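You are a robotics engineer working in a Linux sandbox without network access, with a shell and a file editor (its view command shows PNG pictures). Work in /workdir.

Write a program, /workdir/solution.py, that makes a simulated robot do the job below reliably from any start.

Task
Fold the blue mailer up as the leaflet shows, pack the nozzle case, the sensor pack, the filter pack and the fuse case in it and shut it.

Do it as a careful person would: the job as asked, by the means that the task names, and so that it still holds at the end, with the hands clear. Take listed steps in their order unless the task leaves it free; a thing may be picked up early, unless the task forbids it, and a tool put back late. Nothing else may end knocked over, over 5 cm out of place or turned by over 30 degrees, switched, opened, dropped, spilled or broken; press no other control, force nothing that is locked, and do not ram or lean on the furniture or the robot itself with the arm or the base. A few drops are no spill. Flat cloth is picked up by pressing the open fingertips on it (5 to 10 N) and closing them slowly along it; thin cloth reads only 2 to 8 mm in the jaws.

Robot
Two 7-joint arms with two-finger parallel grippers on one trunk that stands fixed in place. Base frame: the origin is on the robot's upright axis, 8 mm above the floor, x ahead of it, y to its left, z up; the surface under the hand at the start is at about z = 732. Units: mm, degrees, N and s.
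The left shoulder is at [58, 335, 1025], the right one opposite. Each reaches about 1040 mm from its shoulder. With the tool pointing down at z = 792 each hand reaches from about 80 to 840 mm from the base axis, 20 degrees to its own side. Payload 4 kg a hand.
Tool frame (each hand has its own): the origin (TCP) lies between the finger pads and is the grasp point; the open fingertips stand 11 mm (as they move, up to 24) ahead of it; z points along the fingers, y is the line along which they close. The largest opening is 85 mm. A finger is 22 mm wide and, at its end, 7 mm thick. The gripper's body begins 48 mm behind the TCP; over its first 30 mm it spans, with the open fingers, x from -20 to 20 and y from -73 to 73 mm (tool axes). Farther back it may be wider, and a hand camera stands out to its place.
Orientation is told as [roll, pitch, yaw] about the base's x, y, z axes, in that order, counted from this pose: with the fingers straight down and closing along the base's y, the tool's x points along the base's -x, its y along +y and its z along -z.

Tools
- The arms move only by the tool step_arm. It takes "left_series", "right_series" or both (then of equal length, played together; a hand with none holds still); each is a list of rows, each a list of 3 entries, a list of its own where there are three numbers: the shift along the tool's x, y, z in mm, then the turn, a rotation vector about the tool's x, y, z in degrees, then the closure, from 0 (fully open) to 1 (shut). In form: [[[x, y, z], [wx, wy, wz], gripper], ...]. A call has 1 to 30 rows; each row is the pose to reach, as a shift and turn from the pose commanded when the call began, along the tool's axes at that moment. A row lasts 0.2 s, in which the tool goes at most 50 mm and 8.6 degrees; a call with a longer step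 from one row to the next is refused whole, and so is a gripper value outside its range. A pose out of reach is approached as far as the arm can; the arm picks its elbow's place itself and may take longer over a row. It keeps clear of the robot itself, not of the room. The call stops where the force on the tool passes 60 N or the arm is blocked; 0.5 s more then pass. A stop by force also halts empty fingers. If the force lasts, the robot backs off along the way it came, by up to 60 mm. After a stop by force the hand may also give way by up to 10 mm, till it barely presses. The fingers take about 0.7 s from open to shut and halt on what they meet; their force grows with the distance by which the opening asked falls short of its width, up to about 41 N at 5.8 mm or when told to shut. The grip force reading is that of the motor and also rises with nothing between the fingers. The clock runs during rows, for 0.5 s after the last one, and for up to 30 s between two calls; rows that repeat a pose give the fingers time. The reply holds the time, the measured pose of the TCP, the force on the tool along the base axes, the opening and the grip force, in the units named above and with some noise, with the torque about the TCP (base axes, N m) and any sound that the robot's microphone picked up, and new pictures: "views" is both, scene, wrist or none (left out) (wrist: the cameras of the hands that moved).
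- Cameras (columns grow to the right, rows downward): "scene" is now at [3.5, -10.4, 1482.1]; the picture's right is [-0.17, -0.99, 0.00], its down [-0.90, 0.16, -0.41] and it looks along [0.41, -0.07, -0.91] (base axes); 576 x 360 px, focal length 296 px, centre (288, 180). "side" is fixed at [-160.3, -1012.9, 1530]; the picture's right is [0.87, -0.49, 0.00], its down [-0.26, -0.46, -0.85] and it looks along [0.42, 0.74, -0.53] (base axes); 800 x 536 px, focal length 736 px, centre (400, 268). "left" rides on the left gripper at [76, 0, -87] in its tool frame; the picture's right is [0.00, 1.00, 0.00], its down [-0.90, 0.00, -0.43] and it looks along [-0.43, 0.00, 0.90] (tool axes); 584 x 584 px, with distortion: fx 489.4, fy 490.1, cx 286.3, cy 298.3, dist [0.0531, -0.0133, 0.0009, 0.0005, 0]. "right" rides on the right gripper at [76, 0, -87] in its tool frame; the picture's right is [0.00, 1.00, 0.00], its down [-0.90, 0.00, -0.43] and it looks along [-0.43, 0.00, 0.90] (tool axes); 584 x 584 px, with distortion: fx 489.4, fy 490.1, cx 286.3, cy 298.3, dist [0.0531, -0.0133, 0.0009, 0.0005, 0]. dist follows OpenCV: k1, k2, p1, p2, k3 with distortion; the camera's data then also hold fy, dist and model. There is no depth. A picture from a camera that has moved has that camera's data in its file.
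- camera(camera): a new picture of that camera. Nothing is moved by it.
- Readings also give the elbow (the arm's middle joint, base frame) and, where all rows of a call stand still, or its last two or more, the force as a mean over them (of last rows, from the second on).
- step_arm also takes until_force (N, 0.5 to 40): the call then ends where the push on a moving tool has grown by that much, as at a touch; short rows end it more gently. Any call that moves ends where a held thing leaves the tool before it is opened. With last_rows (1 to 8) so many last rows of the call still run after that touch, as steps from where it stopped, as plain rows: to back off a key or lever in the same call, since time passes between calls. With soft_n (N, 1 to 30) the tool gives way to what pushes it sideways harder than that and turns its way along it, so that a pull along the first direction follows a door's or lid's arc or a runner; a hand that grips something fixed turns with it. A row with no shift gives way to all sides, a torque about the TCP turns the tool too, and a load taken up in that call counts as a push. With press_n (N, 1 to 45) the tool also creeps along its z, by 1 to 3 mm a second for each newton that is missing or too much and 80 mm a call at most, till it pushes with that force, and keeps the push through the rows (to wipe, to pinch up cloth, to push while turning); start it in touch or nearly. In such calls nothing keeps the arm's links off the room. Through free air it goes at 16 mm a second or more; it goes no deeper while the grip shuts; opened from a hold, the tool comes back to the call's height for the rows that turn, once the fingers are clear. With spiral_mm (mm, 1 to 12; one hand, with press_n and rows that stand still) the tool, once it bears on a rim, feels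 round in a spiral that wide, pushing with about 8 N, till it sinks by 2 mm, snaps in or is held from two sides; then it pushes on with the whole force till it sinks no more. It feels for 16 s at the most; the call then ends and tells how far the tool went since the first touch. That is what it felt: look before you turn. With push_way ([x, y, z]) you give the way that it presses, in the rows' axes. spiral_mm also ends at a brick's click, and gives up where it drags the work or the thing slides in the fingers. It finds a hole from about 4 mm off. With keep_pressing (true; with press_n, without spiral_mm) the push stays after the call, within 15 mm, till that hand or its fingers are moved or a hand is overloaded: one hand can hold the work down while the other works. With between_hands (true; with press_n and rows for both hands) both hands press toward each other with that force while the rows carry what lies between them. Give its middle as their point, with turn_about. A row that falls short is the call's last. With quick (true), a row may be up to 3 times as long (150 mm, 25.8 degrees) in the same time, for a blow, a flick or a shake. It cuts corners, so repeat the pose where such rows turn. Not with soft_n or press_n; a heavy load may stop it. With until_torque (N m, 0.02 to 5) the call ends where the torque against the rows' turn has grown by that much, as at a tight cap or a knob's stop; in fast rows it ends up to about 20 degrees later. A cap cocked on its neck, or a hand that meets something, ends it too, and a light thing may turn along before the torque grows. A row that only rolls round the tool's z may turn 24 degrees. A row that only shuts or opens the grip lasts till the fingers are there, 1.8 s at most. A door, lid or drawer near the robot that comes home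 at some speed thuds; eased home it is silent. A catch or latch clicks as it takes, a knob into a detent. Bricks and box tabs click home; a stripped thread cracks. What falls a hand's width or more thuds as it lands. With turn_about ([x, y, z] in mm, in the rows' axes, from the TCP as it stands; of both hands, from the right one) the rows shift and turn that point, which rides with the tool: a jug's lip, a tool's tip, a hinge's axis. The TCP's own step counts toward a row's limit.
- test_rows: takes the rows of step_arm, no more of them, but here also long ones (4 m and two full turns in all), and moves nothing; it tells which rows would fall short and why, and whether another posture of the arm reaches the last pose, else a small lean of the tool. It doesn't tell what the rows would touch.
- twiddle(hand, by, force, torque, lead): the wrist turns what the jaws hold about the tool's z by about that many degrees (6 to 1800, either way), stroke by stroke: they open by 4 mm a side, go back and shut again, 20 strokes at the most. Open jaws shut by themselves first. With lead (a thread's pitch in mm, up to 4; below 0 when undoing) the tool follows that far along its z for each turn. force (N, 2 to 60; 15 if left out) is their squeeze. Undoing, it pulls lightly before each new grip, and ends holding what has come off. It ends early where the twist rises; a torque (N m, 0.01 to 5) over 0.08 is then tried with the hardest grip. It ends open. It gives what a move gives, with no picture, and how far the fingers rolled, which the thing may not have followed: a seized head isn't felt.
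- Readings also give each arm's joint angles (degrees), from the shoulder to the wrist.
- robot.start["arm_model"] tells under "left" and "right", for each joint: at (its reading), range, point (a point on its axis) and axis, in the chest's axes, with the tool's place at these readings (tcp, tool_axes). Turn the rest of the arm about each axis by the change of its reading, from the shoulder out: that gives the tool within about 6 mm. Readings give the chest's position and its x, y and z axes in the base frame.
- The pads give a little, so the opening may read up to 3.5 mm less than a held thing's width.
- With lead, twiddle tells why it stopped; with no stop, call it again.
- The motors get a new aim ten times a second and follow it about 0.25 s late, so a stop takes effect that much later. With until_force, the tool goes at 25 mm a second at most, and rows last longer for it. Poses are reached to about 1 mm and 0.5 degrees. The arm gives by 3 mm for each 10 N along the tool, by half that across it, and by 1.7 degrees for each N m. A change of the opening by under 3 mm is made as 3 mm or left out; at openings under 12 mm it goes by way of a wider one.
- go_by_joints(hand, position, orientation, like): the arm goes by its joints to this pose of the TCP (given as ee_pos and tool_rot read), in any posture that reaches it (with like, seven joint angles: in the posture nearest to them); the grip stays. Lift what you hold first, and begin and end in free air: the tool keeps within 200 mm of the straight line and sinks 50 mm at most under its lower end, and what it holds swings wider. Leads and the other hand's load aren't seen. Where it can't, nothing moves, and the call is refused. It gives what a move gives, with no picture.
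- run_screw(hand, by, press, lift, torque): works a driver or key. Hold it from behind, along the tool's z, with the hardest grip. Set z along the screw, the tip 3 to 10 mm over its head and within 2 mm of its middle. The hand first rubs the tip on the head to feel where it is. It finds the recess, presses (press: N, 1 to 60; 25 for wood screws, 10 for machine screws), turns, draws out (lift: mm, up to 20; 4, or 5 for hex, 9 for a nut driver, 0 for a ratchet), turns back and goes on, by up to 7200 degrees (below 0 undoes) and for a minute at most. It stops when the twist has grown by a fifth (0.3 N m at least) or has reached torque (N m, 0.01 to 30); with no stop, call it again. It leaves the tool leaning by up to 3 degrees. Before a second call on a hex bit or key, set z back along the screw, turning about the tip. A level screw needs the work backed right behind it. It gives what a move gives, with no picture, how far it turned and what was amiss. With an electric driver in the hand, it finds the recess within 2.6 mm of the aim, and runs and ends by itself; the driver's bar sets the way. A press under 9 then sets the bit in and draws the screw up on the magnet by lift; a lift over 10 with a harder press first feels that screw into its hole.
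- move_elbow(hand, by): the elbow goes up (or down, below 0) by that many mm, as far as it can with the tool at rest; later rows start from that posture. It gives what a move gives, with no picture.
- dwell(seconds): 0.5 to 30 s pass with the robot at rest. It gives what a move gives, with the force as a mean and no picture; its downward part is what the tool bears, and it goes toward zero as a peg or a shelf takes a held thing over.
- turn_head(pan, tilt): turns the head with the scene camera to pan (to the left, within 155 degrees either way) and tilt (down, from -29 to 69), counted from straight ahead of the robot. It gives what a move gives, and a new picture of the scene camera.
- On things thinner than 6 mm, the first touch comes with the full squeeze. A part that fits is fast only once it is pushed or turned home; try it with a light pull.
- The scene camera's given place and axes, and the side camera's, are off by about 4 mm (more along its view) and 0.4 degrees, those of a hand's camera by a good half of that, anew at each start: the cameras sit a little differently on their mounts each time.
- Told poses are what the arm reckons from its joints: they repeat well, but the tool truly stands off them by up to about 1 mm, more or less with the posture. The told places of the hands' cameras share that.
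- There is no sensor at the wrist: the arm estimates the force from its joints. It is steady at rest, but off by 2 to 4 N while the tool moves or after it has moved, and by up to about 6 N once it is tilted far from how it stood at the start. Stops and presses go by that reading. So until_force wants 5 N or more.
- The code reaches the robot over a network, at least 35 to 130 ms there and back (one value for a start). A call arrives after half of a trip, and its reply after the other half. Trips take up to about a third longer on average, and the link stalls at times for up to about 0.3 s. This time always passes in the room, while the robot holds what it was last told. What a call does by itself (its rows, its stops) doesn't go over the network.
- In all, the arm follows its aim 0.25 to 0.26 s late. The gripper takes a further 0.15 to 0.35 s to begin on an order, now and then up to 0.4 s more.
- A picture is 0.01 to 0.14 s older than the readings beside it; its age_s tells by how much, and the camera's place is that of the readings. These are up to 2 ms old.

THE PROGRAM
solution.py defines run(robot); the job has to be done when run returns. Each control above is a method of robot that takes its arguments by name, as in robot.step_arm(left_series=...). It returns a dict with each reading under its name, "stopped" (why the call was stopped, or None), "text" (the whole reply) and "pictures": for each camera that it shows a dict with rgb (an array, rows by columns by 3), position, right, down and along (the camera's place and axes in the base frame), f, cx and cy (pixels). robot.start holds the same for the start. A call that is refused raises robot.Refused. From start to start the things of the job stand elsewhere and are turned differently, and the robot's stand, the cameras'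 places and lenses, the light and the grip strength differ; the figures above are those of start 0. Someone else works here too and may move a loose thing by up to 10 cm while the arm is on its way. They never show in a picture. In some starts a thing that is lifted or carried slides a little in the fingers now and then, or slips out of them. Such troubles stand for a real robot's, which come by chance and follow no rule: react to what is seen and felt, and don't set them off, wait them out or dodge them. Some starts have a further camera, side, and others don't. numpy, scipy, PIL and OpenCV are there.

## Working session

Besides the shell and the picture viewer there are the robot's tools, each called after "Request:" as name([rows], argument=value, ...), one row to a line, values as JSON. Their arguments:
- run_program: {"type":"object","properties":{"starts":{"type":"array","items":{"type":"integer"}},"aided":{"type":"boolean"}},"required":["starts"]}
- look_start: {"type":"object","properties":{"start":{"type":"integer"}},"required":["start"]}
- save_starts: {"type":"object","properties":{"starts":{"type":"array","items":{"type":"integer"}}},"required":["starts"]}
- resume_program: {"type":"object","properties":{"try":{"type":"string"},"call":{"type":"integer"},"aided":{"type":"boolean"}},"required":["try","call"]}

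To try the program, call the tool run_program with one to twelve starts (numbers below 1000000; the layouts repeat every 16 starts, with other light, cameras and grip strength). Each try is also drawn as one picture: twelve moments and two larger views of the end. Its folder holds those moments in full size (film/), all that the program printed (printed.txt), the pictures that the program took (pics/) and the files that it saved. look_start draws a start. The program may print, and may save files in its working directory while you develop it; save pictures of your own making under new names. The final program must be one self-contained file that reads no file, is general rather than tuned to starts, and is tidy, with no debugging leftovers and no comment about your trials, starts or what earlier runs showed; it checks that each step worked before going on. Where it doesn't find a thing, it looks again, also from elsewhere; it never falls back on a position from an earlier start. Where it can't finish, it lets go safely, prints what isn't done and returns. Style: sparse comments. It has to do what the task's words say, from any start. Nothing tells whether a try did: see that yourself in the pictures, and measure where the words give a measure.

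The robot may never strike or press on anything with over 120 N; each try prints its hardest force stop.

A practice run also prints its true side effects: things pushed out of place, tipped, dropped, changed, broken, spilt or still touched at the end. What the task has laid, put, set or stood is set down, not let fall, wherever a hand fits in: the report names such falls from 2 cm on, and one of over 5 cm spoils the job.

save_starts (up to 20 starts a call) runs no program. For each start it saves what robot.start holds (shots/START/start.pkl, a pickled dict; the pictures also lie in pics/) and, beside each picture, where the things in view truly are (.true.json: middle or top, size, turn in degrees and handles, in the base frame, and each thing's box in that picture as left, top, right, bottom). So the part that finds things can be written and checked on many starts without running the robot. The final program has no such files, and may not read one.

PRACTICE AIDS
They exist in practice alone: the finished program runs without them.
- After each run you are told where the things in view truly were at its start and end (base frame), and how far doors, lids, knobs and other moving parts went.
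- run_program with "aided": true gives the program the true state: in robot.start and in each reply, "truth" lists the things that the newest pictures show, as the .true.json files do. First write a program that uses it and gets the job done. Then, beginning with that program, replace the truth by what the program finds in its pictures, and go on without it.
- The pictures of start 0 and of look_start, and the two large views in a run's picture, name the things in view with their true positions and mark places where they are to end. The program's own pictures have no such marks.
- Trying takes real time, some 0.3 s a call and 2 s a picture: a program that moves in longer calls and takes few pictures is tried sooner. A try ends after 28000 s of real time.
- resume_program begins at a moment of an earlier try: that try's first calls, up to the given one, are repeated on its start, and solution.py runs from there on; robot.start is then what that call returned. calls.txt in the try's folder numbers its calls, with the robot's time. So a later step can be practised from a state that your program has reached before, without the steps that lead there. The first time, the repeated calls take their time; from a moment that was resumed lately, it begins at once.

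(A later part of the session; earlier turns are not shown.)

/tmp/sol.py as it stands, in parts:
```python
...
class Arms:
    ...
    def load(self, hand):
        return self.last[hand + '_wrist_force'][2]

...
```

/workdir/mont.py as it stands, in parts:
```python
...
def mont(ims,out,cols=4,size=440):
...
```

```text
truly, parts that move: blue mailer left lid wing turns from 90 (shut) to 0 (open) degrees: 0 at the start, 0 to 159.9 on the way, 91.1 at the end; blue mailer left back ear turns from 90 (shut) to 0 (open) degrees: 0 at the start, -67.5 to 160 on the way, 89.5 at the end; blue mailer lid turns from 90 (shut) to 0 (open) degrees: -0 at the start, -69 to 91.5 on the way, 91.5 at the end; blue mailer left wall top turns from 90 (shut) to 0 (open) degrees: 0 at the start, 0 to 98.8 on the way, 91.4 at the end; blue mailer left outer wall turns from 90 (shut) to 0 (open) degrees: -0 at the start, -0 to 90.5 on the way, 89.5 at the end; blue mailer left inner wall turns from 90 (shut) to 0 (open) degrees: 0 at the start, 0 to 109.8 on the way, 87.9 at the end; blue mailer back wall turns from 90 (shut) to 0 (open) degrees: -0 at the start, -0 to 157.4 on the way, 90.9 at the end; blue mailer tuck flap turns from 90 (shut) to 0 (open) degrees: -0 at the start, -0 to 95.7 on the way, 88.1 at the end
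The mailer is folded, packed and shut.

start 403: the program ran to its end; ended at 868 s after 552 calls; force stops 0; side effects: none; picture: runs/135_start403/film.png
truly, at the start (base frame, mm): blue mailer middle [442.0, 14.0, 738.0], turned -126.0 degrees; nozzle case middle [497.0, 453.0, 744.0], turned 24.0 degrees; blue mailer inside top [445.0, 11.0, 739.0], turned -126.0 degrees; sensor pack middle [363.0, 446.0, 745.0], turned 120.0 degrees; filter pack middle [439.0, -247.0, 744.0], turned 44.0 degrees; fuse case middle [536.0, -302.0, 744.0], turned -31.0 degrees; blue mailer left inner wall middle [553.0, 168.0, 738.0], turned to 0.0 degrees (shut 90.0, open 0.0); blue mailer right lid wing middle [517.0, -173.0, 738.0], turned to 0.0 degrees (shut 90.0, open 0.0); blue mailer left wall top middle [535.0, 143.0, 738.0], turned to 0.0 degrees (shut 90.0, open 0.0); blue mailer right back ear middle [441.0, -132.0, 738.0], turned to 0.0 degrees (shut 90.0, open 0.0); blue mailer left front ear middle [444.0, 160.0, 738.0], turned to -0.0 degrees (shut 90.0, open 0.0); blue mailer left outer wall middle [516.0, 117.0, 738.0], turned to -0.0 degrees (shut 90.0, open 0.0); blue mailer lid middle [579.0, -84.0, 738.0], turned to -0.0 degrees (shut 90.0, open 0.0); blue mailer tuck flap middle [644.0, -131.0, 738.0], turned to -0.0 degrees (shut 90.0, open 0.0); blue mailer back wall middle [511.0, -36.0, 738.0], turned to -0.0 degrees (shut 90.0, open 0.0); blue mailer right outer wall middle [368.0, -90.0, 738.0], turned to -0.0 degrees (shut 90.0, open 0.0)
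truly, at the end (base frame, mm): blue mailer middle [444.0, -2.0, 738.0], turned -90.0 degrees; nozzle case middle [447.0, -58.0, 747.0], turned -179.0 degrees; blue mailer inside top [448.0, -2.0, 739.0], turned -90.0 degrees; sensor pack middle [446.0, 60.0, 748.0], turned -1.0 degrees; filter pack middle [470.0, 1.0, 747.0], turned 90.0 degrees; fuse case middle [427.0, 2.0, 747.0], turned 90.0 degrees; blue mailer left wall top middle [445.0, 93.0, 795.0], turned to 91.8 degrees (shut 90.0, open 0.0); blue mailer right wall top middle [444.0, -98.0, 795.0], turned to 92.8 degrees (shut 90.0, open 0.0); blue mailer left lid wing middle [445.0, 83.0, 772.0], turned to 94.5 degrees (shut 90.0, open 0.0); blue mailer right lid wing middle [445.0, -87.0, 772.0], turned to 96.2 degrees (shut 90.0, open 0.0); blue mailer left outer wall middle [445.0, 96.0, 766.0], turned to 89.5 degrees (shut 90.0, open 0.0); blue mailer right outer wall middle [444.0, -101.0, 766.0], turned to 89.5 degrees (shut 90.0, open 0.0); blue mailer left inner wall middle [445.0, 89.0, 766.0], turned to 87.5 degrees (shut 90.0, open 0.0); blue mailer right inner wall middle [444.0, -94.0, 766.0], turned to 86.4 degrees (shut 90.0, open 0.0); blue mailer left front ear middle [413.0, 93.0, 765.0], turned to 89.5 degrees (shut 90.0, open 0.0); blue mailer right front ear middle [412.0, -98.0, 765.0], turned to 89.5 degrees (shut 90.0, open 0.0)
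truly, parts that move: blue mailer left inner wall turns from 90 (shut) to 0 (open) degrees: 0 at the start, 0 to 103.4 on the way, 87.5 at the end; blue mailer right lid wing turns from 90 (shut) to 0 (open) degrees: 0 at the start, 0 to 167.9 on the way, 96.2 at the end; blue mailer left wall top turns from 90 (shut) to 0 (open) degrees: 0 at the start, 0 to 95.2 on the way, 91.8 at the end; blue mailer right back ear turns from 90 (shut) to 0 (open) degrees: 0 at the start, -52.2 to 159.1 on the way, 89.5 at the end; blue mailer left front ear turns from 90 (shut) to 0 (open) degrees: -0 at the start, -19.6 to 159.8 on the way, 89.5 at the end; blue mailer left outer wall turns from 90 (shut) to 0 (open) degrees: -0 at the start, -0 to 90.5 on the way, 89.5 at the end; blue mailer lid turns from 90 (shut) to 0 (open) degrees: -0 at the start, -63.7 to 91.5 on the way, 91.5 at the end; blue mailer tuck flap turns from 90 (shut) to 0 (open) degrees: -0 at the start, -0 to 96 on the way, 88 at the end
Setback: the mailer has moved
Setback: stopped in row 10 (left hand): the held thing left the tool; the commanded pose is now the measured one
The mailer is folded, packed and shut.

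start 404: the program ran to its end; ended at 873 s after 552 calls; force stops 0; side effects: none; picture: runs/135_start404/film.png
truly, at the start (base frame, mm): blue mailer middle [511.0, 222.0, 735.0], turned -174.0 degrees; nozzle case middle [335.0, 392.0, 742.0], turned 86.0 degrees; blue mailer inside top [512.0, 218.0, 737.0], turned -174.0 degrees; sensor pack middle [400.0, 384.0, 742.0], turned -79.0 degrees; filter pack middle [336.0, 89.0, 742.0], turned -86.0 degrees; fuse case middle [372.0, -98.0, 742.0], turned 74.0 degrees; blue mailer right lid wing middle [423.0, 41.0, 735.0], turned to 0.0 degrees (shut 90.0, open 0.0); blue mailer right back ear middle [402.0, 125.0, 735.0], turned to 0.0 degrees (shut 90.0, open 0.0); blue mailer lid middle [530.0, 54.0, 735.0], turned to -0.0 degrees (shut 90.0, open 0.0); blue mailer tuck flap middle [539.0, -25.0, 735.0], turned to -0.0 degrees (shut 90.0, open 0.0); blue mailer back wall middle [521.0, 137.0, 735.0], turned to -0.0 degrees (shut 90.0, open 0.0); blue mailer right wall top middle [353.0, 204.0, 735.0], turned to 0.0 degrees (shut 90.0, open 0.0); blue mailer right outer wall middle [385.0, 208.0, 735.0], turned to -0.0 degrees (shut 90.0, open 0.0); blue mailer right inner wall middle [322.0, 201.0, 735.0], turned to 0.0 degrees (shut 90.0, open 0.0); blue mailer right front ear middle [383.0, 292.0, 735.0], turned to -0.0 degrees (shut 90.0, open 0.0); blue mailer front wall middle [502.0, 306.0, 735.0], turned to 0.0 degrees (shut 90.0, open 0.0)
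truly, at the end (base frame, mm): blue mailer middle [448.0, -10.0, 735.0], turned -87.0 degrees; nozzle case middle [452.0, -67.0, 745.0], turned 2.0 degrees; blue mailer inside top [452.0, -9.0, 737.0], turned -87.0 degrees; sensor pack middle [445.0, 46.0, 745.0], turned -174.0 degrees; filter pack middle [472.0, -4.0, 745.0], turned 93.0 degrees; fuse case middle [430.0, -7.0, 745.0], turned 93.0 degrees; blue mailer right wall top middle [452.0, -105.0, 792.0], turned to 92.6 degrees (shut 90.0, open 0.0); blue mailer left wall top middle [443.0, 85.0, 792.0], turned to 91.4 degrees (shut 90.0, open 0.0); blue mailer right lid wing middle [452.0, -94.0, 769.0], turned to 95.7 degrees (shut 90.0, open 0.0); blue mailer right outer wall middle [453.0, -108.0, 764.0], turned to 89.5 degrees (shut 90.0, open 0.0); blue mailer left lid wing middle [444.0, 76.0, 769.0], turned to 94.9 degrees (shut 90.0, open 0.0); blue mailer right front ear middle [420.0, -106.0, 763.0], turned to 89.5 degrees (shut 90.0, open 0.0); blue mailer right inner wall middle [452.0, -101.0, 764.0], turned to 86.6 degrees (shut 90.0, open 0.0); blue mailer left outer wall middle [443.0, 89.0, 764.0], turned to 89.5 degrees (shut 90.0, open 0.0); blue mailer left inner wall middle [443.0, 82.0, 764.0], turned to 87.9 degrees (shut 90.0, open 0.0); blue mailer left front ear middle [411.0, 84.0, 763.0], turned to 89.5 degrees (shut 90.0, open 0.0)
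truly, parts that move: blue mailer right lid wing turns from 90 (shut) to 0 (open) degrees: 0 at the start, 0 to 167.6 on the way, 95.7 at the end; blue mailer right back ear turns from 90 (shut) to 0 (open) degrees: 0 at the start, -62.7 to 158.5 on the way, 89.6 at the end; blue mailer lid turns from 90 (shut) to 0 (open) degrees: -0 at the start, -67.3 to 91.5 on the way, 91.5 at the end; blue mailer tuck flap turns from 90 (shut) to 0 (open) degrees: -0 at the start, -0 to 95.7 on the way, 88 at the end; blue mailer back wall turns from 90 (shut) to 0 (open) degrees: -0 at the start, -0 to 156.3 on the way, 90.9 at the end; blue mailer right wall top turns from 90 (shut) to 0 (open) degrees: 0 at the start, 0 to 99.2 on the way, 92.6 at the end; blue mailer right outer wall turns from 90 (shut) to 0 (open) degrees: -0 at the start, -0 to 90.5 on the way, 89.5 at the end; blue mailer right inner wall turns from 90 (shut) to 0 (open) degrees: 0 at the start, 0 to 109.2 on the way, 86.6 at the end
Setback: stopped in row 28 (right hand): the held thing left the tool; the commanded pose is now the measured one
The mailer is folded, packed and shut.

start 405: the program ran to its end; ended at 723 s after 486 calls; force stops 0; side effects: none; picture: runs/135_start405/film.png
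truly, at the start (base frame, mm): blue mailer middle [493.0, -25.0, 734.0], turned -164.0 degrees; nozzle case middle [458.0, 253.0, 741.0], turned -128.0 degrees; blue mailer inside top [494.0, -29.0, 736.0], turned -164.0 degrees; sensor pack middle [649.0, 223.0, 741.0], turned -52.0 degrees; filter pack middle [301.0, -286.0, 741.0], turned 159.0 degrees; fuse case middle [507.0, -384.0, 741.0], turned -22.0 degrees; blue mailer right lid wing middle [434.0, -217.0, 734.0], turned to 0.0 degrees (shut 90.0, open 0.0); blue mailer lid middle [538.0, -187.0, 734.0], turned to -0.0 degrees (shut 90.0, open 0.0); blue mailer tuck flap middle [560.0, -264.0, 734.0], turned to -0.0 degrees (shut 90.0, open 0.0); blue mailer back wall middle [516.0, -107.0, 734.0], turned to -0.0 degrees (shut 90.0, open 0.0); blue mailer right back ear middle [400.0, -138.0, 734.0], turned to 0.0 degrees (shut 90.0, open 0.0); blue mailer left lid wing middle [642.0, -159.0, 734.0], turned to 0.0 degrees (shut 90.0, open 0.0); blue mailer right outer wall middle [370.0, -59.0, 734.0], turned to -0.0 degrees (shut 90.0, open 0.0); blue mailer left back ear middle [631.0, -73.0, 734.0], turned to 0.0 degrees (shut 90.0, open 0.0); blue mailer right wall top middle [340.0, -68.0, 734.0], turned to 0.0 degrees (shut 90.0, open 0.0); blue mailer right inner wall middle [310.0, -76.0, 734.0], turned to 0.0 degrees (shut 90.0, open 0.0)
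truly, at the end (base frame, mm): blue mailer middle [451.0, -10.0, 734.0], turned -88.0 degrees; nozzle case middle [455.0, -69.0, 744.0], turned -179.0 degrees; blue mailer inside top [455.0, -10.0, 736.0], turned -88.0 degrees; sensor pack middle [451.0, 51.0, 744.0], turned -178.0 degrees; filter pack middle [477.0, -6.0, 744.0], turned -88.0 degrees; fuse case middle [433.0, -7.0, 744.0], turned 92.0 degrees; blue mailer right wall top middle [454.0, -105.0, 791.0], turned to 93.1 degrees (shut 90.0, open 0.0); blue mailer left wall top middle [449.0, 86.0, 791.0], turned to 90.9 degrees (shut 90.0, open 0.0); blue mailer right lid wing middle [454.0, -95.0, 768.0], turned to 93.3 degrees (shut 90.0, open 0.0); blue mailer right outer wall middle [454.0, -108.0, 763.0], turned to 89.5 degrees (shut 90.0, open 0.0); blue mailer left lid wing middle [449.0, 76.0, 768.0], turned to 93.9 degrees (shut 90.0, open 0.0); blue mailer left outer wall middle [449.0, 89.0, 763.0], turned to 89.5 degrees (shut 90.0, open 0.0); blue mailer right inner wall middle [454.0, -101.0, 763.0], turned to 86.2 degrees (shut 90.0, open 0.0); blue mailer right front ear middle [422.0, -106.0, 762.0], turned to 89.5 degrees (shut 90.0, open 0.0); blue mailer left inner wall middle [449.0, 82.0, 763.0], turned to 88.4 degrees (shut 90.0, open 0.0); blue mailer left front ear middle [417.0, 85.0, 762.0], turned to 89.6 degrees (shut 90.0, open 0.0)
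truly, parts that move: blue mailer right lid wing turns from 90 (shut) to 0 (open) degrees: 0 at the start, 0 to 164.1 on the way, 93.3 at the end; blue mailer lid turns from 90 (shut) to 0 (open) degrees: -0 at the start, -62.3 to 91.5 on the way, 91.5 at the end; blue mailer tuck flap turns from 90 (shut) to 0 (open) degrees: -0 at the start, -0 to 95.7 on the way, 88 at the end; blue mailer back wall turns from 90 (shut) to 0 (open) degrees: -0 at the start, -0 to 152.2 on the way, 90.9 at the end; blue mailer right back ear turns from 90 (shut) to 0 (open) degrees: 0 at the start, -48.7 to 159.5 on the way, 89.5 at the end; blue mailer left lid wing turns from 90 (shut) to 0 (open) degrees: 0 at the start, 0 to 164.4 on the way, 93.9 at the end; blue mailer right outer wall turns from 90 (shut) to 0 (open) degrees: -0 at the start, -0 to 90.5 on the way, 89.5 at the end; blue mailer left back ear turns from 90 (shut) to 0 (open) degrees: 0 at the start, -48.7 to 158.8 on the way, 89.5 at the end
The mailer is folded, packed and shut.

start 406: the program ran to its end; ended at 754 s after 502 calls; force stops 0; side effects: none; picture: runs/135_start406/film.png
truly, at the start (base frame, mm): blue mailer middle [467.0, -77.0, 749.0], turned -80.0 degrees; nozzle case middle [408.0, 214.0, 755.0], turned 73.0 degrees; blue mailer inside top [471.0, -76.0, 750.0], turned -80.0 degrees; sensor pack middle [508.0, 181.0, 756.0], turned 95.0 degrees; filter pack middle [337.0, -460.0, 755.0], turned -88.0 degrees; fuse case middle [543.0, -375.0, 755.0], turned -143.0 degrees; blue mailer left back ear middle [529.0, 56.0, 749.0], turned to 0.0 degrees (shut 90.0, open 0.0); blue mailer right inner wall middle [501.0, -264.0, 749.0], turned to 0.0 degrees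 (shut 90.0, open 0.0); blue mailer left inner wall middle [434.0, 111.0, 749.0], turned to 0.0 degrees (shut 90.0, open 0.0); blue mailer left wall top middle [440.0, 80.0, 749.0], turned to 0.0 degrees (shut 90.0, open 0.0); blue mailer left lid wing middle [615.0, 59.0, 749.0], turned to 0.0 degrees (shut 90.0, open 0.0); blue mailer left outer wall middle [445.0, 48.0, 749.0], turned to -0.0 degrees (shut 90.0, open 0.0); blue mailer right wall top middle [495.0, -233.0, 749.0], turned to 0.0 degrees (shut 90.0, open 0.0); blue mailer right outer wall middle [490.0, -202.0, 749.0], turned to -0.0 degrees (shut 90.0, open 0.0); blue mailer right back ear middle [571.0, -180.0, 749.0], turned to 0.0 degrees (shut 90.0, open 0.0); blue mailer back wall middle [551.0, -62.0, 749.0], turned to -0.0 degrees (shut 90.0, open 0.0)
truly, at the end (base frame, mm): blue mailer middle [450.0, -11.0, 749.0], turned -90.0 degrees; nozzle case middle [453.0, -68.0, 758.0], turned -1.0 degrees; blue mailer inside top [454.0, -11.0, 750.0], turned -90.0 degrees; sensor pack middle [453.0, 52.0, 759.0], turned 1.0 degrees; filter pack middle [475.0, -6.0, 758.0], turned 90.0 degrees; fuse case middle [433.0, -5.0, 758.0], turned -90.0 degrees; blue mailer left wall top middle [451.0, 85.0, 806.0], turned to 92.0 degrees (shut 90.0, open 0.0); blue mailer right wall top middle [450.0, -106.0, 806.0], turned to 92.6 degrees (shut 90.0, open 0.0); blue mailer left lid wing middle [451.0, 76.0, 783.0], turned to 91.8 degrees (shut 90.0, open 0.0); blue mailer right lid wing middle [450.0, -95.0, 783.0], turned to 96.0 degrees (shut 90.0, open 0.0); blue mailer right outer wall middle [450.0, -109.0, 778.0], turned to 89.5 degrees (shut 90.0, open 0.0); blue mailer left outer wall middle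 [451.0, 88.0, 778.0], turned to 89.5 degrees (shut 90.0, open 0.0); blue mailer left inner wall middle [451.0, 81.0, 778.0], turned to 87.3 degrees (shut 90.0, open 0.0); blue mailer right inner wall middle [450.0, -102.0, 778.0], turned to 86.7 degrees (shut 90.0, open 0.0); blue mailer left front ear middle [419.0, 85.0, 776.0], turned to 89.5 degrees (shut 90.0, open 0.0); blue mailer right front ear middle [418.0, -106.0, 776.0], turned to 89.5 degrees (shut 90.0, open 0.0)
truly, parts that move: blue mailer left back ear turns from 90 (shut) to 0 (open) degrees: 0 at the start, -64.4 to 160.1 on the way, 89.5 at the end; blue mailer right inner wall turns from 90 (shut) to 0 (open) degrees: 0 at the start, 0 to 110 on the way, 86.7 at the end; blue mailer left inner wall turns from 90 (shut) to 0 (open) degrees: 0 at the start, 0 to 103.3 on the way, 87.3 at the end; blue mailer left wall top turns from 90 (shut) to 0 (open) degrees: 0 at the start, 0 to 98.4 on the way, 92 at the end; blue mailer left lid wing turns from 90 (shut) to 0 (open) degrees: 0 at the start, 0 to 161.5 on the way, 91.8 at the end; blue mailer left outer wall turns from 90 (shut) to 0 (open) degrees: -0 at the start, -0 to 90.5 on the way, 89.5 at the end; blue mailer right wall top turns from 90 (shut) to 0 (open) degrees: 0 at the start, 0 to 99 on the way, 92.6 at the end; blue mailer right outer wall turns from 90 (shut) to 0 (open) degrees: -0 at the start, -0 to 90.5 on the way, 89.5 at the end
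The mailer is folded, packed and shut.

start 407: the program ran to its end; ended at 733 s after 508 calls; force stops 0; side effects: none; picture: runs/135_start407/film.png
truly, at the start (base frame, mm): blue mailer middle [430.0, -36.0, 740.0], turned -120.0 degrees; nozzle case middle [390.0, 212.0, 746.0], turned 78.0 degrees; blue mailer inside top [434.0, -38.0, 741.0], turned -120.0 degrees; sensor pack middle [555.0, 188.0, 747.0], turned -166.0 degrees; filter pack middle [361.0, -426.0, 746.0], turned 179.0 degrees; fuse case middle [363.0, -313.0, 746.0], turned -44.0 degrees; blue mailer left inner wall middle [526.0, 128.0, 740.0], turned to 0.0 degrees (shut 90.0, open 0.0); blue mailer left wall top middle [510.0, 101.0, 740.0], turned to 0.0 degrees (shut 90.0, open 0.0); blue mailer left outer wall middle [494.0, 74.0, 740.0], turned to -0.0 degrees (shut 90.0, open 0.0); blue mailer left back ear middle [563.0, 26.0, 740.0], turned to 0.0 degrees (shut 90.0, open 0.0); blue mailer left front ear middle [418.0, 110.0, 740.0], turned to -0.0 degrees (shut 90.0, open 0.0); blue mailer left lid wing middle [631.0, -28.0, 740.0], turned to 0.0 degrees (shut 90.0, open 0.0); blue mailer right lid wing middle [523.0, -214.0, 740.0], turned to 0.0 degrees (shut 90.0, open 0.0); blue mailer back wall middle [504.0, -79.0, 740.0], turned to -0.0 degrees (shut 90.0, open 0.0); blue mailer right back ear middle [443.0, -182.0, 740.0], turned to 0.0 degrees (shut 90.0, open 0.0); blue mailer front wall middle [357.0, 7.0, 740.0], turned to 0.0 degrees (shut 90.0, open 0.0)
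truly, at the end (base frame, mm): blue mailer middle [430.0, -9.0, 740.0], turned -89.0 degrees; nozzle case middle [434.0, -67.0, 749.0], turned 0.0 degrees; blue mailer inside top [434.0, -9.0, 741.0], turned -89.0 degrees; sensor pack middle [431.0, 54.0, 750.0], turned 1.0 degrees; filter pack middle [456.0, -4.0, 749.0], turned -89.0 degrees; fuse case middle [413.0, -4.0, 749.0], turned 90.0 degrees; blue mailer right wall top middle [431.0, -105.0, 796.0], turned to 93.3 degrees (shut 90.0, open 0.0); blue mailer left wall top middle [429.0, 86.0, 797.0], turned to 91.6 degrees (shut 90.0, open 0.0); blue mailer right lid wing middle [431.0, -95.0, 773.0], turned to 92.8 degrees (shut 90.0, open 0.0); blue mailer left lid wing middle [429.0, 77.0, 773.0], turned to 92.5 degrees (shut 90.0, open 0.0); blue mailer right outer wall middle [431.0, -108.0, 768.0], turned to 89.5 degrees (shut 90.0, open 0.0); blue mailer left outer wall middle [429.0, 89.0, 768.0], turned to 89.5 degrees (shut 90.0, open 0.0); blue mailer left inner wall middle [429.0, 82.0, 768.0], turned to 87.7 degrees (shut 90.0, open 0.0); blue mailer right inner wall middle [431.0, -101.0, 768.0], turned to 86.0 degrees (shut 90.0, open 0.0); blue mailer right front ear middle [399.0, -105.0, 767.0], turned to 89.5 degrees (shut 90.0, open 0.0); blue mailer left front ear middle [397.0, 85.0, 767.0], turned to 89.5 degrees (shut 90.0, open 0.0)
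truly, parts that move: blue mailer left inner wall turns from 90 (shut) to 0 (open) degrees: 0 at the start, 0 to 104.8 on the way, 87.7 at the end; blue mailer left wall top turns from 90 (shut) to 0 (open) degrees: 0 at the start, 0 to 99 on the way, 91.6 at the end; blue mailer left outer wall turns from 90 (shut) to 0 (open) degrees: -0 at the start, -0 to 90.5 on the way, 89.5 at the end; blue mailer left back ear turns from 90 (shut) to 0 (open) degrees: 0 at the start, -65.7 to 160.2 on the way, 89.5 at the end; blue mailer left front ear turns from 90 (shut) to 0 (open) degrees: -0 at the start, -22.9 to 159.5 on the way, 89.5 at the end; blue mailer left lid wing turns from 90 (shut) to 0 (open) degrees: 0 at the start, 0 to 162.9 on the way, 92.5 at the end; blue mailer right lid wing turns from 90 (shut) to 0 (open) degrees: 0 at the start, 0 to 162.7 on the way, 92.8 at the end; blue mailer back wall turns from 90 (shut) to 0 (open) degrees: -0 at the start, -0 to 157 on the way, 90.9 at the end
Setback: stopped in row 6 (left hand): the held thing left the tool; the commanded pose is now the measured one
The mailer is folded, packed and shut.

start 408: the program ran to its end; ended at 826 s after 520 calls; force stops 0; side effects: none; picture: runs/135_start408/film.png
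truly, at the start (base frame, mm): blue mailer middle [613.0, -194.0, 745.0], turned 84.0 degrees; nozzle case middle [374.0, 267.0, 751.0], turned -135.0 degrees; blue mailer inside top [609.0, -193.0, 746.0], turned 84.0 degrees; sensor pack middle [479.0, 301.0, 752.0], turned 118.0 degrees; filter pack middle [330.0, -300.0, 751.0], turned -45.0 degrees; fuse case middle [393.0, -434.0, 751.0], turned 176.0 degrees; blue mailer right inner wall middle [634.0, -5.0, 745.0], turned to 0.0 degrees (shut 90.0, open 0.0); blue mailer right wall top middle [630.0, -36.0, 745.0], turned to 0.0 degrees (shut 90.0, open 0.0); blue mailer right back ear middle [543.0, -65.0, 745.0], turned to 0.0 degrees (shut 90.0, open 0.0); blue mailer right lid wing middle [456.0, -68.0, 745.0], turned to 0.0 degrees (shut 90.0, open 0.0); blue mailer right outer wall middle [627.0, -67.0, 745.0], turned to -0.0 degrees (shut 90.0, open 0.0); blue mailer left back ear middle [516.0, -303.0, 745.0], turned to 0.0 degrees (shut 90.0, open 0.0); blue mailer left inner wall middle [592.0, -383.0, 745.0], turned to 0.0 degrees (shut 90.0, open 0.0); blue mailer left wall top middle [595.0, -351.0, 745.0], turned to 0.0 degrees (shut 90.0, open 0.0); blue mailer left lid wing middle [433.0, -282.0, 745.0], turned to 0.0 degrees (shut 90.0, open 0.0); blue mailer left outer wall middle [599.0, -320.0, 745.0], turned to -0.0 degrees (shut 90.0, open 0.0)
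truly, at the end (base frame, mm): blue mailer middle [445.0, -6.0, 745.0], turned -89.0 degrees; nozzle case middle [448.0, -63.0, 754.0], turned 0.0 degrees; blue mailer inside top [449.0, -6.0, 746.0], turned -89.0 degrees; sensor pack middle [447.0, 57.0, 755.0], turned 2.0 degrees; filter pack middle [470.0, -1.0, 754.0], turned 91.0 degrees; fuse case middle [427.0, -1.0, 754.0], turned -89.0 degrees; blue mailer right wall top middle [447.0, -101.0, 802.0], turned to 92.7 degrees (shut 90.0, open 0.0); blue mailer left wall top middle [443.0, 89.0, 802.0], turned to 92.2 degrees (shut 90.0, open 0.0); blue mailer right lid wing middle [448.0, -91.0, 779.0], turned to 94.3 degrees (shut 90.0, open 0.0); blue mailer left lid wing middle [444.0, 80.0, 779.0], turned to 93.7 degrees (shut 90.0, open 0.0); blue mailer right outer wall middle [447.0, -104.0, 774.0], turned to 89.5 degrees (shut 90.0, open 0.0); blue mailer left outer wall middle [443.0, 93.0, 774.0], turned to 89.5 degrees (shut 90.0, open 0.0); blue mailer right inner wall middle [447.0, -97.0, 774.0], turned to 86.6 degrees (shut 90.0, open 0.0); blue mailer right front ear middle [415.0, -102.0, 772.0], turned to 89.5 degrees (shut 90.0, open 0.0); blue mailer left inner wall middle [443.0, 85.0, 774.0], turned to 87.1 degrees (shut 90.0, open 0.0); blue mailer left front ear middle [411.0, 88.0, 772.0], turned to 89.5 degrees (shut 90.0, open 0.0)
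truly, parts that move: blue mailer right inner wall turns from 90 (shut) to 0 (open) degrees: 0 at the start, 0 to 109.6 on the way, 86.6 at the end; blue mailer right wall top turns from 90 (shut) to 0 (open) degrees: 0 at the start, 0 to 98.8 on the way, 92.7 at the end; blue mailer right back ear turns from 90 (shut) to 0 (open) degrees: 0 at the start, -87.3 to 155.3 on the way, 89.5 at the end; blue mailer right lid wing turns from 90 (shut) to 0 (open) degrees: 0 at the start, 0 to 165.6 on the way, 94.3 at the end; blue mailer right outer wall turns from 90 (shut) to 0 (open) degrees: -0 at the start, -0 to 90.5 on the way, 89.5 at the end; blue mailer left back ear turns from 90 (shut) to 0 (open) degrees: 0 at the start, -84.9 to 158 on the way, 89.5 at the end; blue mailer left inner wall turns from 90 (shut) to 0 (open) degrees: 0 at the start, 0 to 101.5 on the way, 87.1 at the end; blue mailer left wall top turns from 90 (shut) to 0 (open) degrees: 0 at the start, 0 to 98.4 on the way, 92.2 at the end
The mailer is folded, packed and shut.

start 409: the program ran to its end; ended at 715 s after 491 calls; force stops 0; side effects: none; picture: runs/135_start409/film.png
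truly, at the start (base frame, mm): blue mailer middle [543.0, 7.0, 732.0], turned -54.0 degrees; nozzle case middle [592.0, 297.0, 739.0], turned 178.0 degrees; blue mailer inside top [546.0, 10.0, 734.0], turned -54.0 degrees; sensor pack middle [718.0, 265.0, 739.0], turned 85.0 degrees; filter pack middle [754.0, -191.0, 739.0], turned 102.0 degrees; fuse case middle [621.0, -326.0, 739.0], turned -72.0 degrees; blue mailer right front ear middle [546.0, -139.0, 732.0], turned to -0.0 degrees (shut 90.0, open 0.0); blue mailer left inner wall middle [431.0, 161.0, 732.0], turned to 0.0 degrees (shut 90.0, open 0.0); blue mailer left back ear middle [540.0, 154.0, 732.0], turned to 0.0 degrees (shut 90.0, open 0.0); blue mailer left wall top middle [449.0, 136.0, 732.0], turned to 0.0 degrees (shut 90.0, open 0.0); blue mailer right outer wall middle [618.0, -95.0, 732.0], turned to -0.0 degrees (shut 90.0, open 0.0); blue mailer right wall top middle [637.0, -121.0, 732.0], turned to 0.0 degrees (shut 90.0, open 0.0); blue mailer right inner wall middle [655.0, -146.0, 732.0], turned to 0.0 degrees (shut 90.0, open 0.0); blue mailer front wall middle [475.0, -43.0, 732.0], turned to 0.0 degrees (shut 90.0, open 0.0); blue mailer left outer wall middle [468.0, 110.0, 732.0], turned to -0.0 degrees (shut 90.0, open 0.0); blue mailer left lid wing middle [616.0, 194.0, 732.0], turned to 0.0 degrees (shut 90.0, open 0.0)
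truly, at the end (base frame, mm): blue mailer middle [475.0, 0.0, 732.0], turned -91.0 degrees; nozzle case middle [479.0, -60.0, 742.0], turned -1.0 degrees; blue mailer inside top [479.0, 0.0, 734.0], turned -91.0 degrees; sensor pack middle [479.0, 62.0, 742.0], turned -1.0 degrees; filter pack middle [502.0, 3.0, 742.0], turned -90.0 degrees; blue mailer left wall top middle [476.0, 95.0, 789.0], turned to 89.6 degrees (shut 90.0, open 0.0); blue mailer right wall top middle [474.0, -95.0, 789.0], turned to 92.9 degrees (shut 90.0, open 0.0); blue mailer left lid wing middle [476.0, 85.0, 766.0], turned to 93.8 degrees (shut 90.0, open 0.0); blue mailer right lid wing middle [475.0, -86.0, 766.0], turned to 92.1 degrees (shut 90.0, open 0.0); blue mailer left outer wall middle [476.0, 98.0, 761.0], turned to 89.5 degrees (shut 90.0, open 0.0); blue mailer right outer wall middle [474.0, -99.0, 761.0], turned to 89.5 degrees (shut 90.0, open 0.0); blue mailer left inner wall middle [476.0, 91.0, 761.0], turned to 89.7 degrees (shut 90.0, open 0.0); blue mailer right inner wall middle [474.0, -92.0, 761.0], turned to 86.4 degrees (shut 90.0, open 0.0); blue mailer left front ear middle [444.0, 95.0, 760.0], turned to 89.5 degrees (shut 90.0, open 0.0); blue mailer right front ear middle [442.0, -95.0, 760.0], turned to 89.5 degrees (shut 90.0, open 0.0); blue mailer right back ear middle [505.0, -96.0, 759.0], turned to 89.5 degrees (shut 90.0, open 0.0)
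truly, parts that move: blue mailer right front ear turns from 90 (shut) to 0 (open) degrees: -0 at the start, -20.7 to 162 on the way, 89.5 at the end; blue mailer left inner wall turns from 90 (shut) to 0 (open) degrees: 0 at the start, 0 to 105.1 on the way, 89.7 at the end; blue mailer left back ear turns from 90 (shut) to 0 (open) degrees: 0 at the start, -31.4 to 160.7 on the way, 89.5 at the end; blue mailer left wall top turns from 90 (shut) to 0 (open) degrees: 0 at the start, -0.1 to 92.9 on the way, 89.6 at the end; blue mailer right outer wall turns from 90 (shut) to 0 (open) degrees: -0 at the start, -0 to 90.5 on the way, 89.5 at the end; blue mailer right wall top turns from 90 (shut) to 0 (open) degrees: 0 at the start, 0 to 99 on the way, 92.9 at the end; blue mailer right inner wall turns from 90 (shut) to 0 (open) degrees: 0 at the start, 0 to 103 on the way, 86.4 at the end; blue mailer front wall turns from 90 (shut) to 0 (open) degrees: 0 at the start, 0 to 143.8 on the way, 89.3 at the end
The mailer is folded, packed and shut.

start 410: the program ran to its end; ended at 864 s after 543 calls; force stops 0; side effects: none; picture: runs/135_start410/film.png
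truly, at the start (base frame, mm): blue mailer middle [538.0, 18.0, 741.0], turned -175.0 degrees; nozzle case middle [432.0, 307.0, 748.0], turned 39.0 degrees; blue mailer inside top [538.0, 14.0, 743.0], turned -175.0 degrees; sensor pack middle [598.0, 303.0, 748.0], turned -131.0 degrees; filter pack middle [379.0, -230.0, 748.0], turned 130.0 degrees; fuse case middle [552.0, -352.0, 748.0], turned 171.0 degrees; blue mailer tuck flap middle [557.0, -229.0, 741.0], turned to -0.0 degrees (shut 90.0, open 0.0); blue mailer lid middle [551.0, -150.0, 741.0], turned to -0.0 degrees (shut 90.0, open 0.0); blue mailer right lid wing middle [444.0, -159.0, 741.0], turned to 0.0 degrees (shut 90.0, open 0.0); blue mailer back wall middle [545.0, -67.0, 741.0], turned to -0.0 degrees (shut 90.0, open 0.0); blue mailer right back ear middle [425.0, -75.0, 741.0], turned to 0.0 degrees (shut 90.0, open 0.0); blue mailer left lid wing middle [659.0, -142.0, 741.0], turned to 0.0 degrees (shut 90.0, open 0.0); blue mailer front wall middle [531.0, 102.0, 741.0], turned to 0.0 degrees (shut 90.0, open 0.0); blue mailer left front ear middle [651.0, 111.0, 741.0], turned to -0.0 degrees (shut 90.0, open 0.0); blue mailer left back ear middle [664.0, -56.0, 741.0], turned to 0.0 degrees (shut 90.0, open 0.0); blue mailer right outer wall middle [411.0, 8.0, 741.0], turned to -0.0 degrees (shut 90.0, open 0.0)
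truly, at the end (base frame, mm): blue mailer middle [414.0, -5.0, 741.0], turned -94.0 degrees; nozzle case middle [413.0, -56.0, 751.0], turned 176.0 degrees; blue mailer inside top [418.0, -5.0, 743.0], turned -94.0 degrees; sensor pack middle [420.0, 50.0, 751.0], turned 178.0 degrees; filter pack middle [440.0, -3.0, 751.0], turned -94.0 degrees; fuse case middle [398.0, -1.0, 751.0], turned -94.0 degrees; blue mailer left wall top middle [419.0, 90.0, 798.0], turned to 92.1 degrees (shut 90.0, open 0.0); blue mailer right wall top middle [408.0, -100.0, 798.0], turned to 93.0 degrees (shut 90.0, open 0.0); blue mailer left lid wing middle [419.0, 79.0, 775.0], turned to 97.8 degrees (shut 90.0, open 0.0); blue mailer left outer wall middle [420.0, 93.0, 770.0], turned to 89.5 degrees (shut 90.0, open 0.0); blue mailer right lid wing middle [409.0, -89.0, 775.0], turned to 98.7 degrees (shut 90.0, open 0.0); blue mailer right outer wall middle [408.0, -103.0, 770.0], turned to 89.5 degrees (shut 90.0, open 0.0); blue mailer left front ear middle [388.0, 92.0, 769.0], turned to 89.5 degrees (shut 90.0, open 0.0); blue mailer left inner wall middle [419.0, 86.0, 770.0], turned to 87.2 degrees (shut 90.0, open 0.0); blue mailer right inner wall middle [408.0, -96.0, 770.0], turned to 86.3 degrees (shut 90.0, open 0.0); blue mailer right front ear middle [376.0, -98.0, 769.0], turned to 89.5 degrees (shut 90.0, open 0.0)
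truly, parts that move: blue mailer tuck flap turns from 90 (shut) to 0 (open) degrees: -0 at the start, -3.7 to 94.7 on the way, 88.1 at the end; blue mailer lid turns from 90 (shut) to 0 (open) degrees: -0 at the start, -69.3 to 91.5 on the way, 91.4 at the end; blue mailer right lid wing turns from 90 (shut) to 0 (open) degrees: 0 at the start, 0 to 172 on the way, 98.7 at the end; blue mailer back wall turns from 90 (shut) to 0 (open) degrees: -0 at the start, -0 to 157.6 on the way, 91 at the end; blue mailer right back ear turns from 90 (shut) to 0 (open) degrees: 0 at the start, -68.3 to 157.6 on the way, 89.5 at the end; blue mailer left lid wing turns from 90 (shut) to 0 (open) degrees: 0 at the start, 0 to 167.7 on the way, 97.8 at the end; blue mailer front wall turns from 90 (shut) to 0 (open) degrees: 0 at the start, 0 to 143.7 on the way, 89.4 at the end; blue mailer left front ear turns from 90 (shut) to 0 (open) degrees: -0 at the start, -20.3 to 158.9 on the way, 89.5 at the end
Setback: stopped in row 23 (left hand): the held thing left the tool; the commanded pose is now the measured one
The mailer is folded, packed and shut.

start 411: the program ran to its end; ended at 750 s after 501 calls; force stops 0; side effects: none; picture: runs/135_start411/film.png
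truly, at the start (base frame, mm): blue mailer middle [450.0, -12.0, 733.0], turned -85.0 degrees; nozzle case middle [554.0, 310.0, 740.0], turned 117.0 degrees; blue mailer inside top [454.0, -12.0, 735.0], turned -85.0 degrees; sensor pack middle [669.0, 152.0, 740.0], turned 82.0 degrees; filter pack middle [373.0, -278.0, 740.0], turned 125.0 degrees; fuse case middle [466.0, -384.0, 740.0], turned 49.0 degrees; blue mailer right inner wall middle [466.0, -202.0, 733.0], turned to 0.0 degrees (shut 90.0, open 0.0); blue mailer right wall top middle [464.0, -171.0, 733.0], turned to 0.0 degrees (shut 90.0, open 0.0); blue mailer right outer wall middle [461.0, -139.0, 733.0], turned to -0.0 degrees (shut 90.0, open 0.0); blue mailer right back ear middle [544.0, -124.0, 733.0], turned to 0.0 degrees (shut 90.0, open 0.0); blue mailer right front ear middle [377.0, -139.0, 733.0], turned to -0.0 degrees (shut 90.0, open 0.0); blue mailer right lid wing middle [628.0, -105.0, 733.0], turned to 0.0 degrees (shut 90.0, open 0.0); blue mailer back wall middle [534.0, -5.0, 733.0], turned to -0.0 degrees (shut 90.0, open 0.0); blue mailer left outer wall middle [438.0, 114.0, 733.0], turned to -0.0 degrees (shut 90.0, open 0.0); blue mailer front wall middle [365.0, -20.0, 733.0], turned to 0.0 degrees (shut 90.0, open 0.0); blue mailer left wall top middle [436.0, 146.0, 733.0], turned to 0.0 degrees (shut 90.0, open 0.0)
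truly, at the end (base frame, mm): blue mailer middle [443.0, -6.0, 733.0], turned -90.0 degrees; nozzle case middle [448.0, -65.0, 743.0], turned 1.0 degrees; blue mailer inside top [447.0, -6.0, 735.0], turned -90.0 degrees; sensor pack middle [445.0, 57.0, 743.0], turned 1.0 degrees; filter pack middle [470.0, -1.0, 743.0], turned -89.0 degrees; fuse case middle [426.0, -2.0, 743.0], turned -90.0 degrees; blue mailer right wall top middle [444.0, -101.0, 790.0], turned to 93.2 degrees (shut 90.0, open 0.0); blue mailer left wall top middle [443.0, 90.0, 790.0], turned to 91.3 degrees (shut 90.0, open 0.0); blue mailer right lid wing middle [444.0, -92.0, 767.0], turned to 91.8 degrees (shut 90.0, open 0.0); blue mailer left lid wing middle [443.0, 81.0, 767.0], turned to 92.2 degrees (shut 90.0, open 0.0); blue mailer right outer wall middle [444.0, -104.0, 762.0], turned to 89.5 degrees (shut 90.0, open 0.0); blue mailer left outer wall middle [443.0, 93.0, 762.0], turned to 89.5 degrees (shut 90.0, open 0.0); blue mailer right inner wall middle [444.0, -97.0, 762.0], turned to 86.1 degrees (shut 90.0, open 0.0); blue mailer left inner wall middle [443.0, 86.0, 762.0], turned to 88.0 degrees (shut 90.0, open 0.0); blue mailer right front ear middle [412.0, -101.0, 761.0], turned to 89.5 degrees (shut 90.0, open 0.0); blue mailer left front ear middle [411.0, 89.0, 761.0], turned to 89.5 degrees (shut 90.0, open 0.0)
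truly, parts that move: blue mailer right inner wall turns from 90 (shut) to 0 (open) degrees: 0 at the start, 0 to 104.1 on the way, 86.1 at the end; blue mailer right wall top turns from 90 (shut) to 0 (open) degrees: 0 at the start, 0 to 98.7 on the way, 93.2 at the end; blue mailer right outer wall turns from 90 (shut) to 0 (open) degrees: -0 at the start, -0.1 to 90.5 on the way, 89.5 at the end; blue mailer right back ear turns from 90 (shut) to 0 (open) degrees: 0 at the start, -64.1 to 159.2 on the way, 89.5 at the end; blue mailer right front ear turns from 90 (shut) to 0 (open) degrees: -0 at the start, -20.7 to 161.7 on the way, 89.5 at the end; blue mailer right lid wing turns from 90 (shut) to 0 (open) degrees: 0 at the start, 0 to 161 on the way, 91.8 at the end; blue mailer back wall turns from 90 (shut) to 0 (open) degrees: -0 at the start, -0 to 156.7 on the way, 91 at the end; blue mailer left outer wall turns from 90 (shut) to 0 (open) degrees: -0 at the start, -0 to 90.5 on the way, 89.5 at the end
The mailer is folded, packed and shut.
```

```bash
cd /workdir && cat mont.py; ls runs/135_start409 runs/135_start409/pics | tail -32; cat runs/135_start409/pics/$(ls runs/135_start409/pics | grep json | tail -1); grep -n -i "force\|left the tool" runs/135_start401/calls.txt | cut -c1-220 | head; head -c 600 runs/135_start401/calls.txt
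```

```text
import sys,cv2,numpy as np
def mont(ims,out,cols=4,size=440):
    ims=[cv2.imread(i) if isinstance(i,str) else i for i in ims]
    T=[]
    for im in ims:
        s=size/max(im.shape[:2]); im=cv2.resize(im,None,fx=s,fy=s,interpolation=cv2.INTER_AREA if s<1 else cv2.INTER_CUBIC)
        T.append(im)
    H=max(t.shape[0] for t in T)
    T=[cv2.copyMakeBorder(t,0,H-t.shape[0],0,size-t.shape[1],cv2.BORDER_CONSTANT) for t in T]
    while len(T)%cols: T.append(T[0]*0)
    cv2.imwrite(out,np.vstack([np.hstack(T[i:i+cols]) for i in range(0,len(T),cols)]))
if __name__=='__main__':
    mont(sys.argv[4:],sys.argv[1],int(sys.argv[2]),int(sys.argv[3]))
484_scene.json
484_scene.png
485_left.json
485_left.png
486_right.json
486_right.png
488_scene.json
488_scene.png
489_left.json
489_left.png
490_right.json
490_right.png
492_scene.json
492_scene.png
496_scene.json
496_scene.png
497_left.json
497_left.png
498_right.json
498_right.png
507_scene.json
507_scene.png
508_left.json
508_left.png
509_right.json
509_right.png
519_scene.json
519_scene.png
520_left.json
520_left.png
521_right.json
521_right.png
{"position": [479.2, -248.4, 1046.7], "right": [-0.9852, -0.1699, -0.0232], "down": [-0.1545, 0.8204, 0.5506], "along": [-0.0745, 0.5459, -0.8345], "f": 489.4, "cx": 286.3, "cy": 298.3, "fy": 490.1, "dist": [0.0531, -0.0133, 0.0009, 0.0005, 0], "model": "radial", "age_s": 0.027}1 6.9 s go_by_joints
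2 15.9 s go_by_joints
3 17.0 s turn_head
4 17.1 s camera
5 22.5 s step_arm
6 23.6 s dwell
7 23.6 s camera
8 23.7 s camera
9 28.9 s step_arm
10 30.0 s dwell
11 30.0 s camera
12 30.1 s camera
13 33.1 s step_arm
14 34.2 s dwell
15 34.2 s camera
16 34.3 s camera
17 36.7 s step_arm
18 36.8 s camera
19 37.6 s step_arm
20 38.5 s step_arm
21 39.5 s step_arm
22 39.6 s camera
23 41.7 s step_arm
24 41.8 s camera
25 42.6 s step_arm
26 43.5 s step_arm
27 44.5 s step_arm
28 44.5 s camera
29 47.0 s step_arm
30 47.1 s camera
31 47.2 s camera
32 47.2 s camera
33 50.3 s step_arm
34 50.4 s c
```

```bash
cd /workdir && cat > endm.py <<'E'
import sys,glob,json,cv2
from mont import mont
ims=[]
for d in sorted(glob.glob('runs/%s_start*'%sys.argv[1])):
    js=sorted(glob.glob(d+'/pics/*_left.json')+glob.glob(d+'/pics/*_right.json'),key=lambda f:int(f.split('/')[-1].split('_')[0]))
    ok=[f for f in js if (lambda c:915<c['position'][2]<975 and abs(c['position'][1])<35 and c['along'][0]>.38 and c['position'][0]<395)(json.load(open(f)))]
    for f in (ok[-1],[f for f in js if 'right' in f][-1]):
        im=cv2.imread(f[:-4]+'png'); cv2.putText(im,d.split('start')[1]+' '+f.split('/')[-1][:5],(8,40),0,1.3,(0,0,255),3); ims.append(im)
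mont(ims,'v/end_%s.png'%sys.argv[1],6,310)
E
python3 endm.py 135
```

```text
(no output)
```

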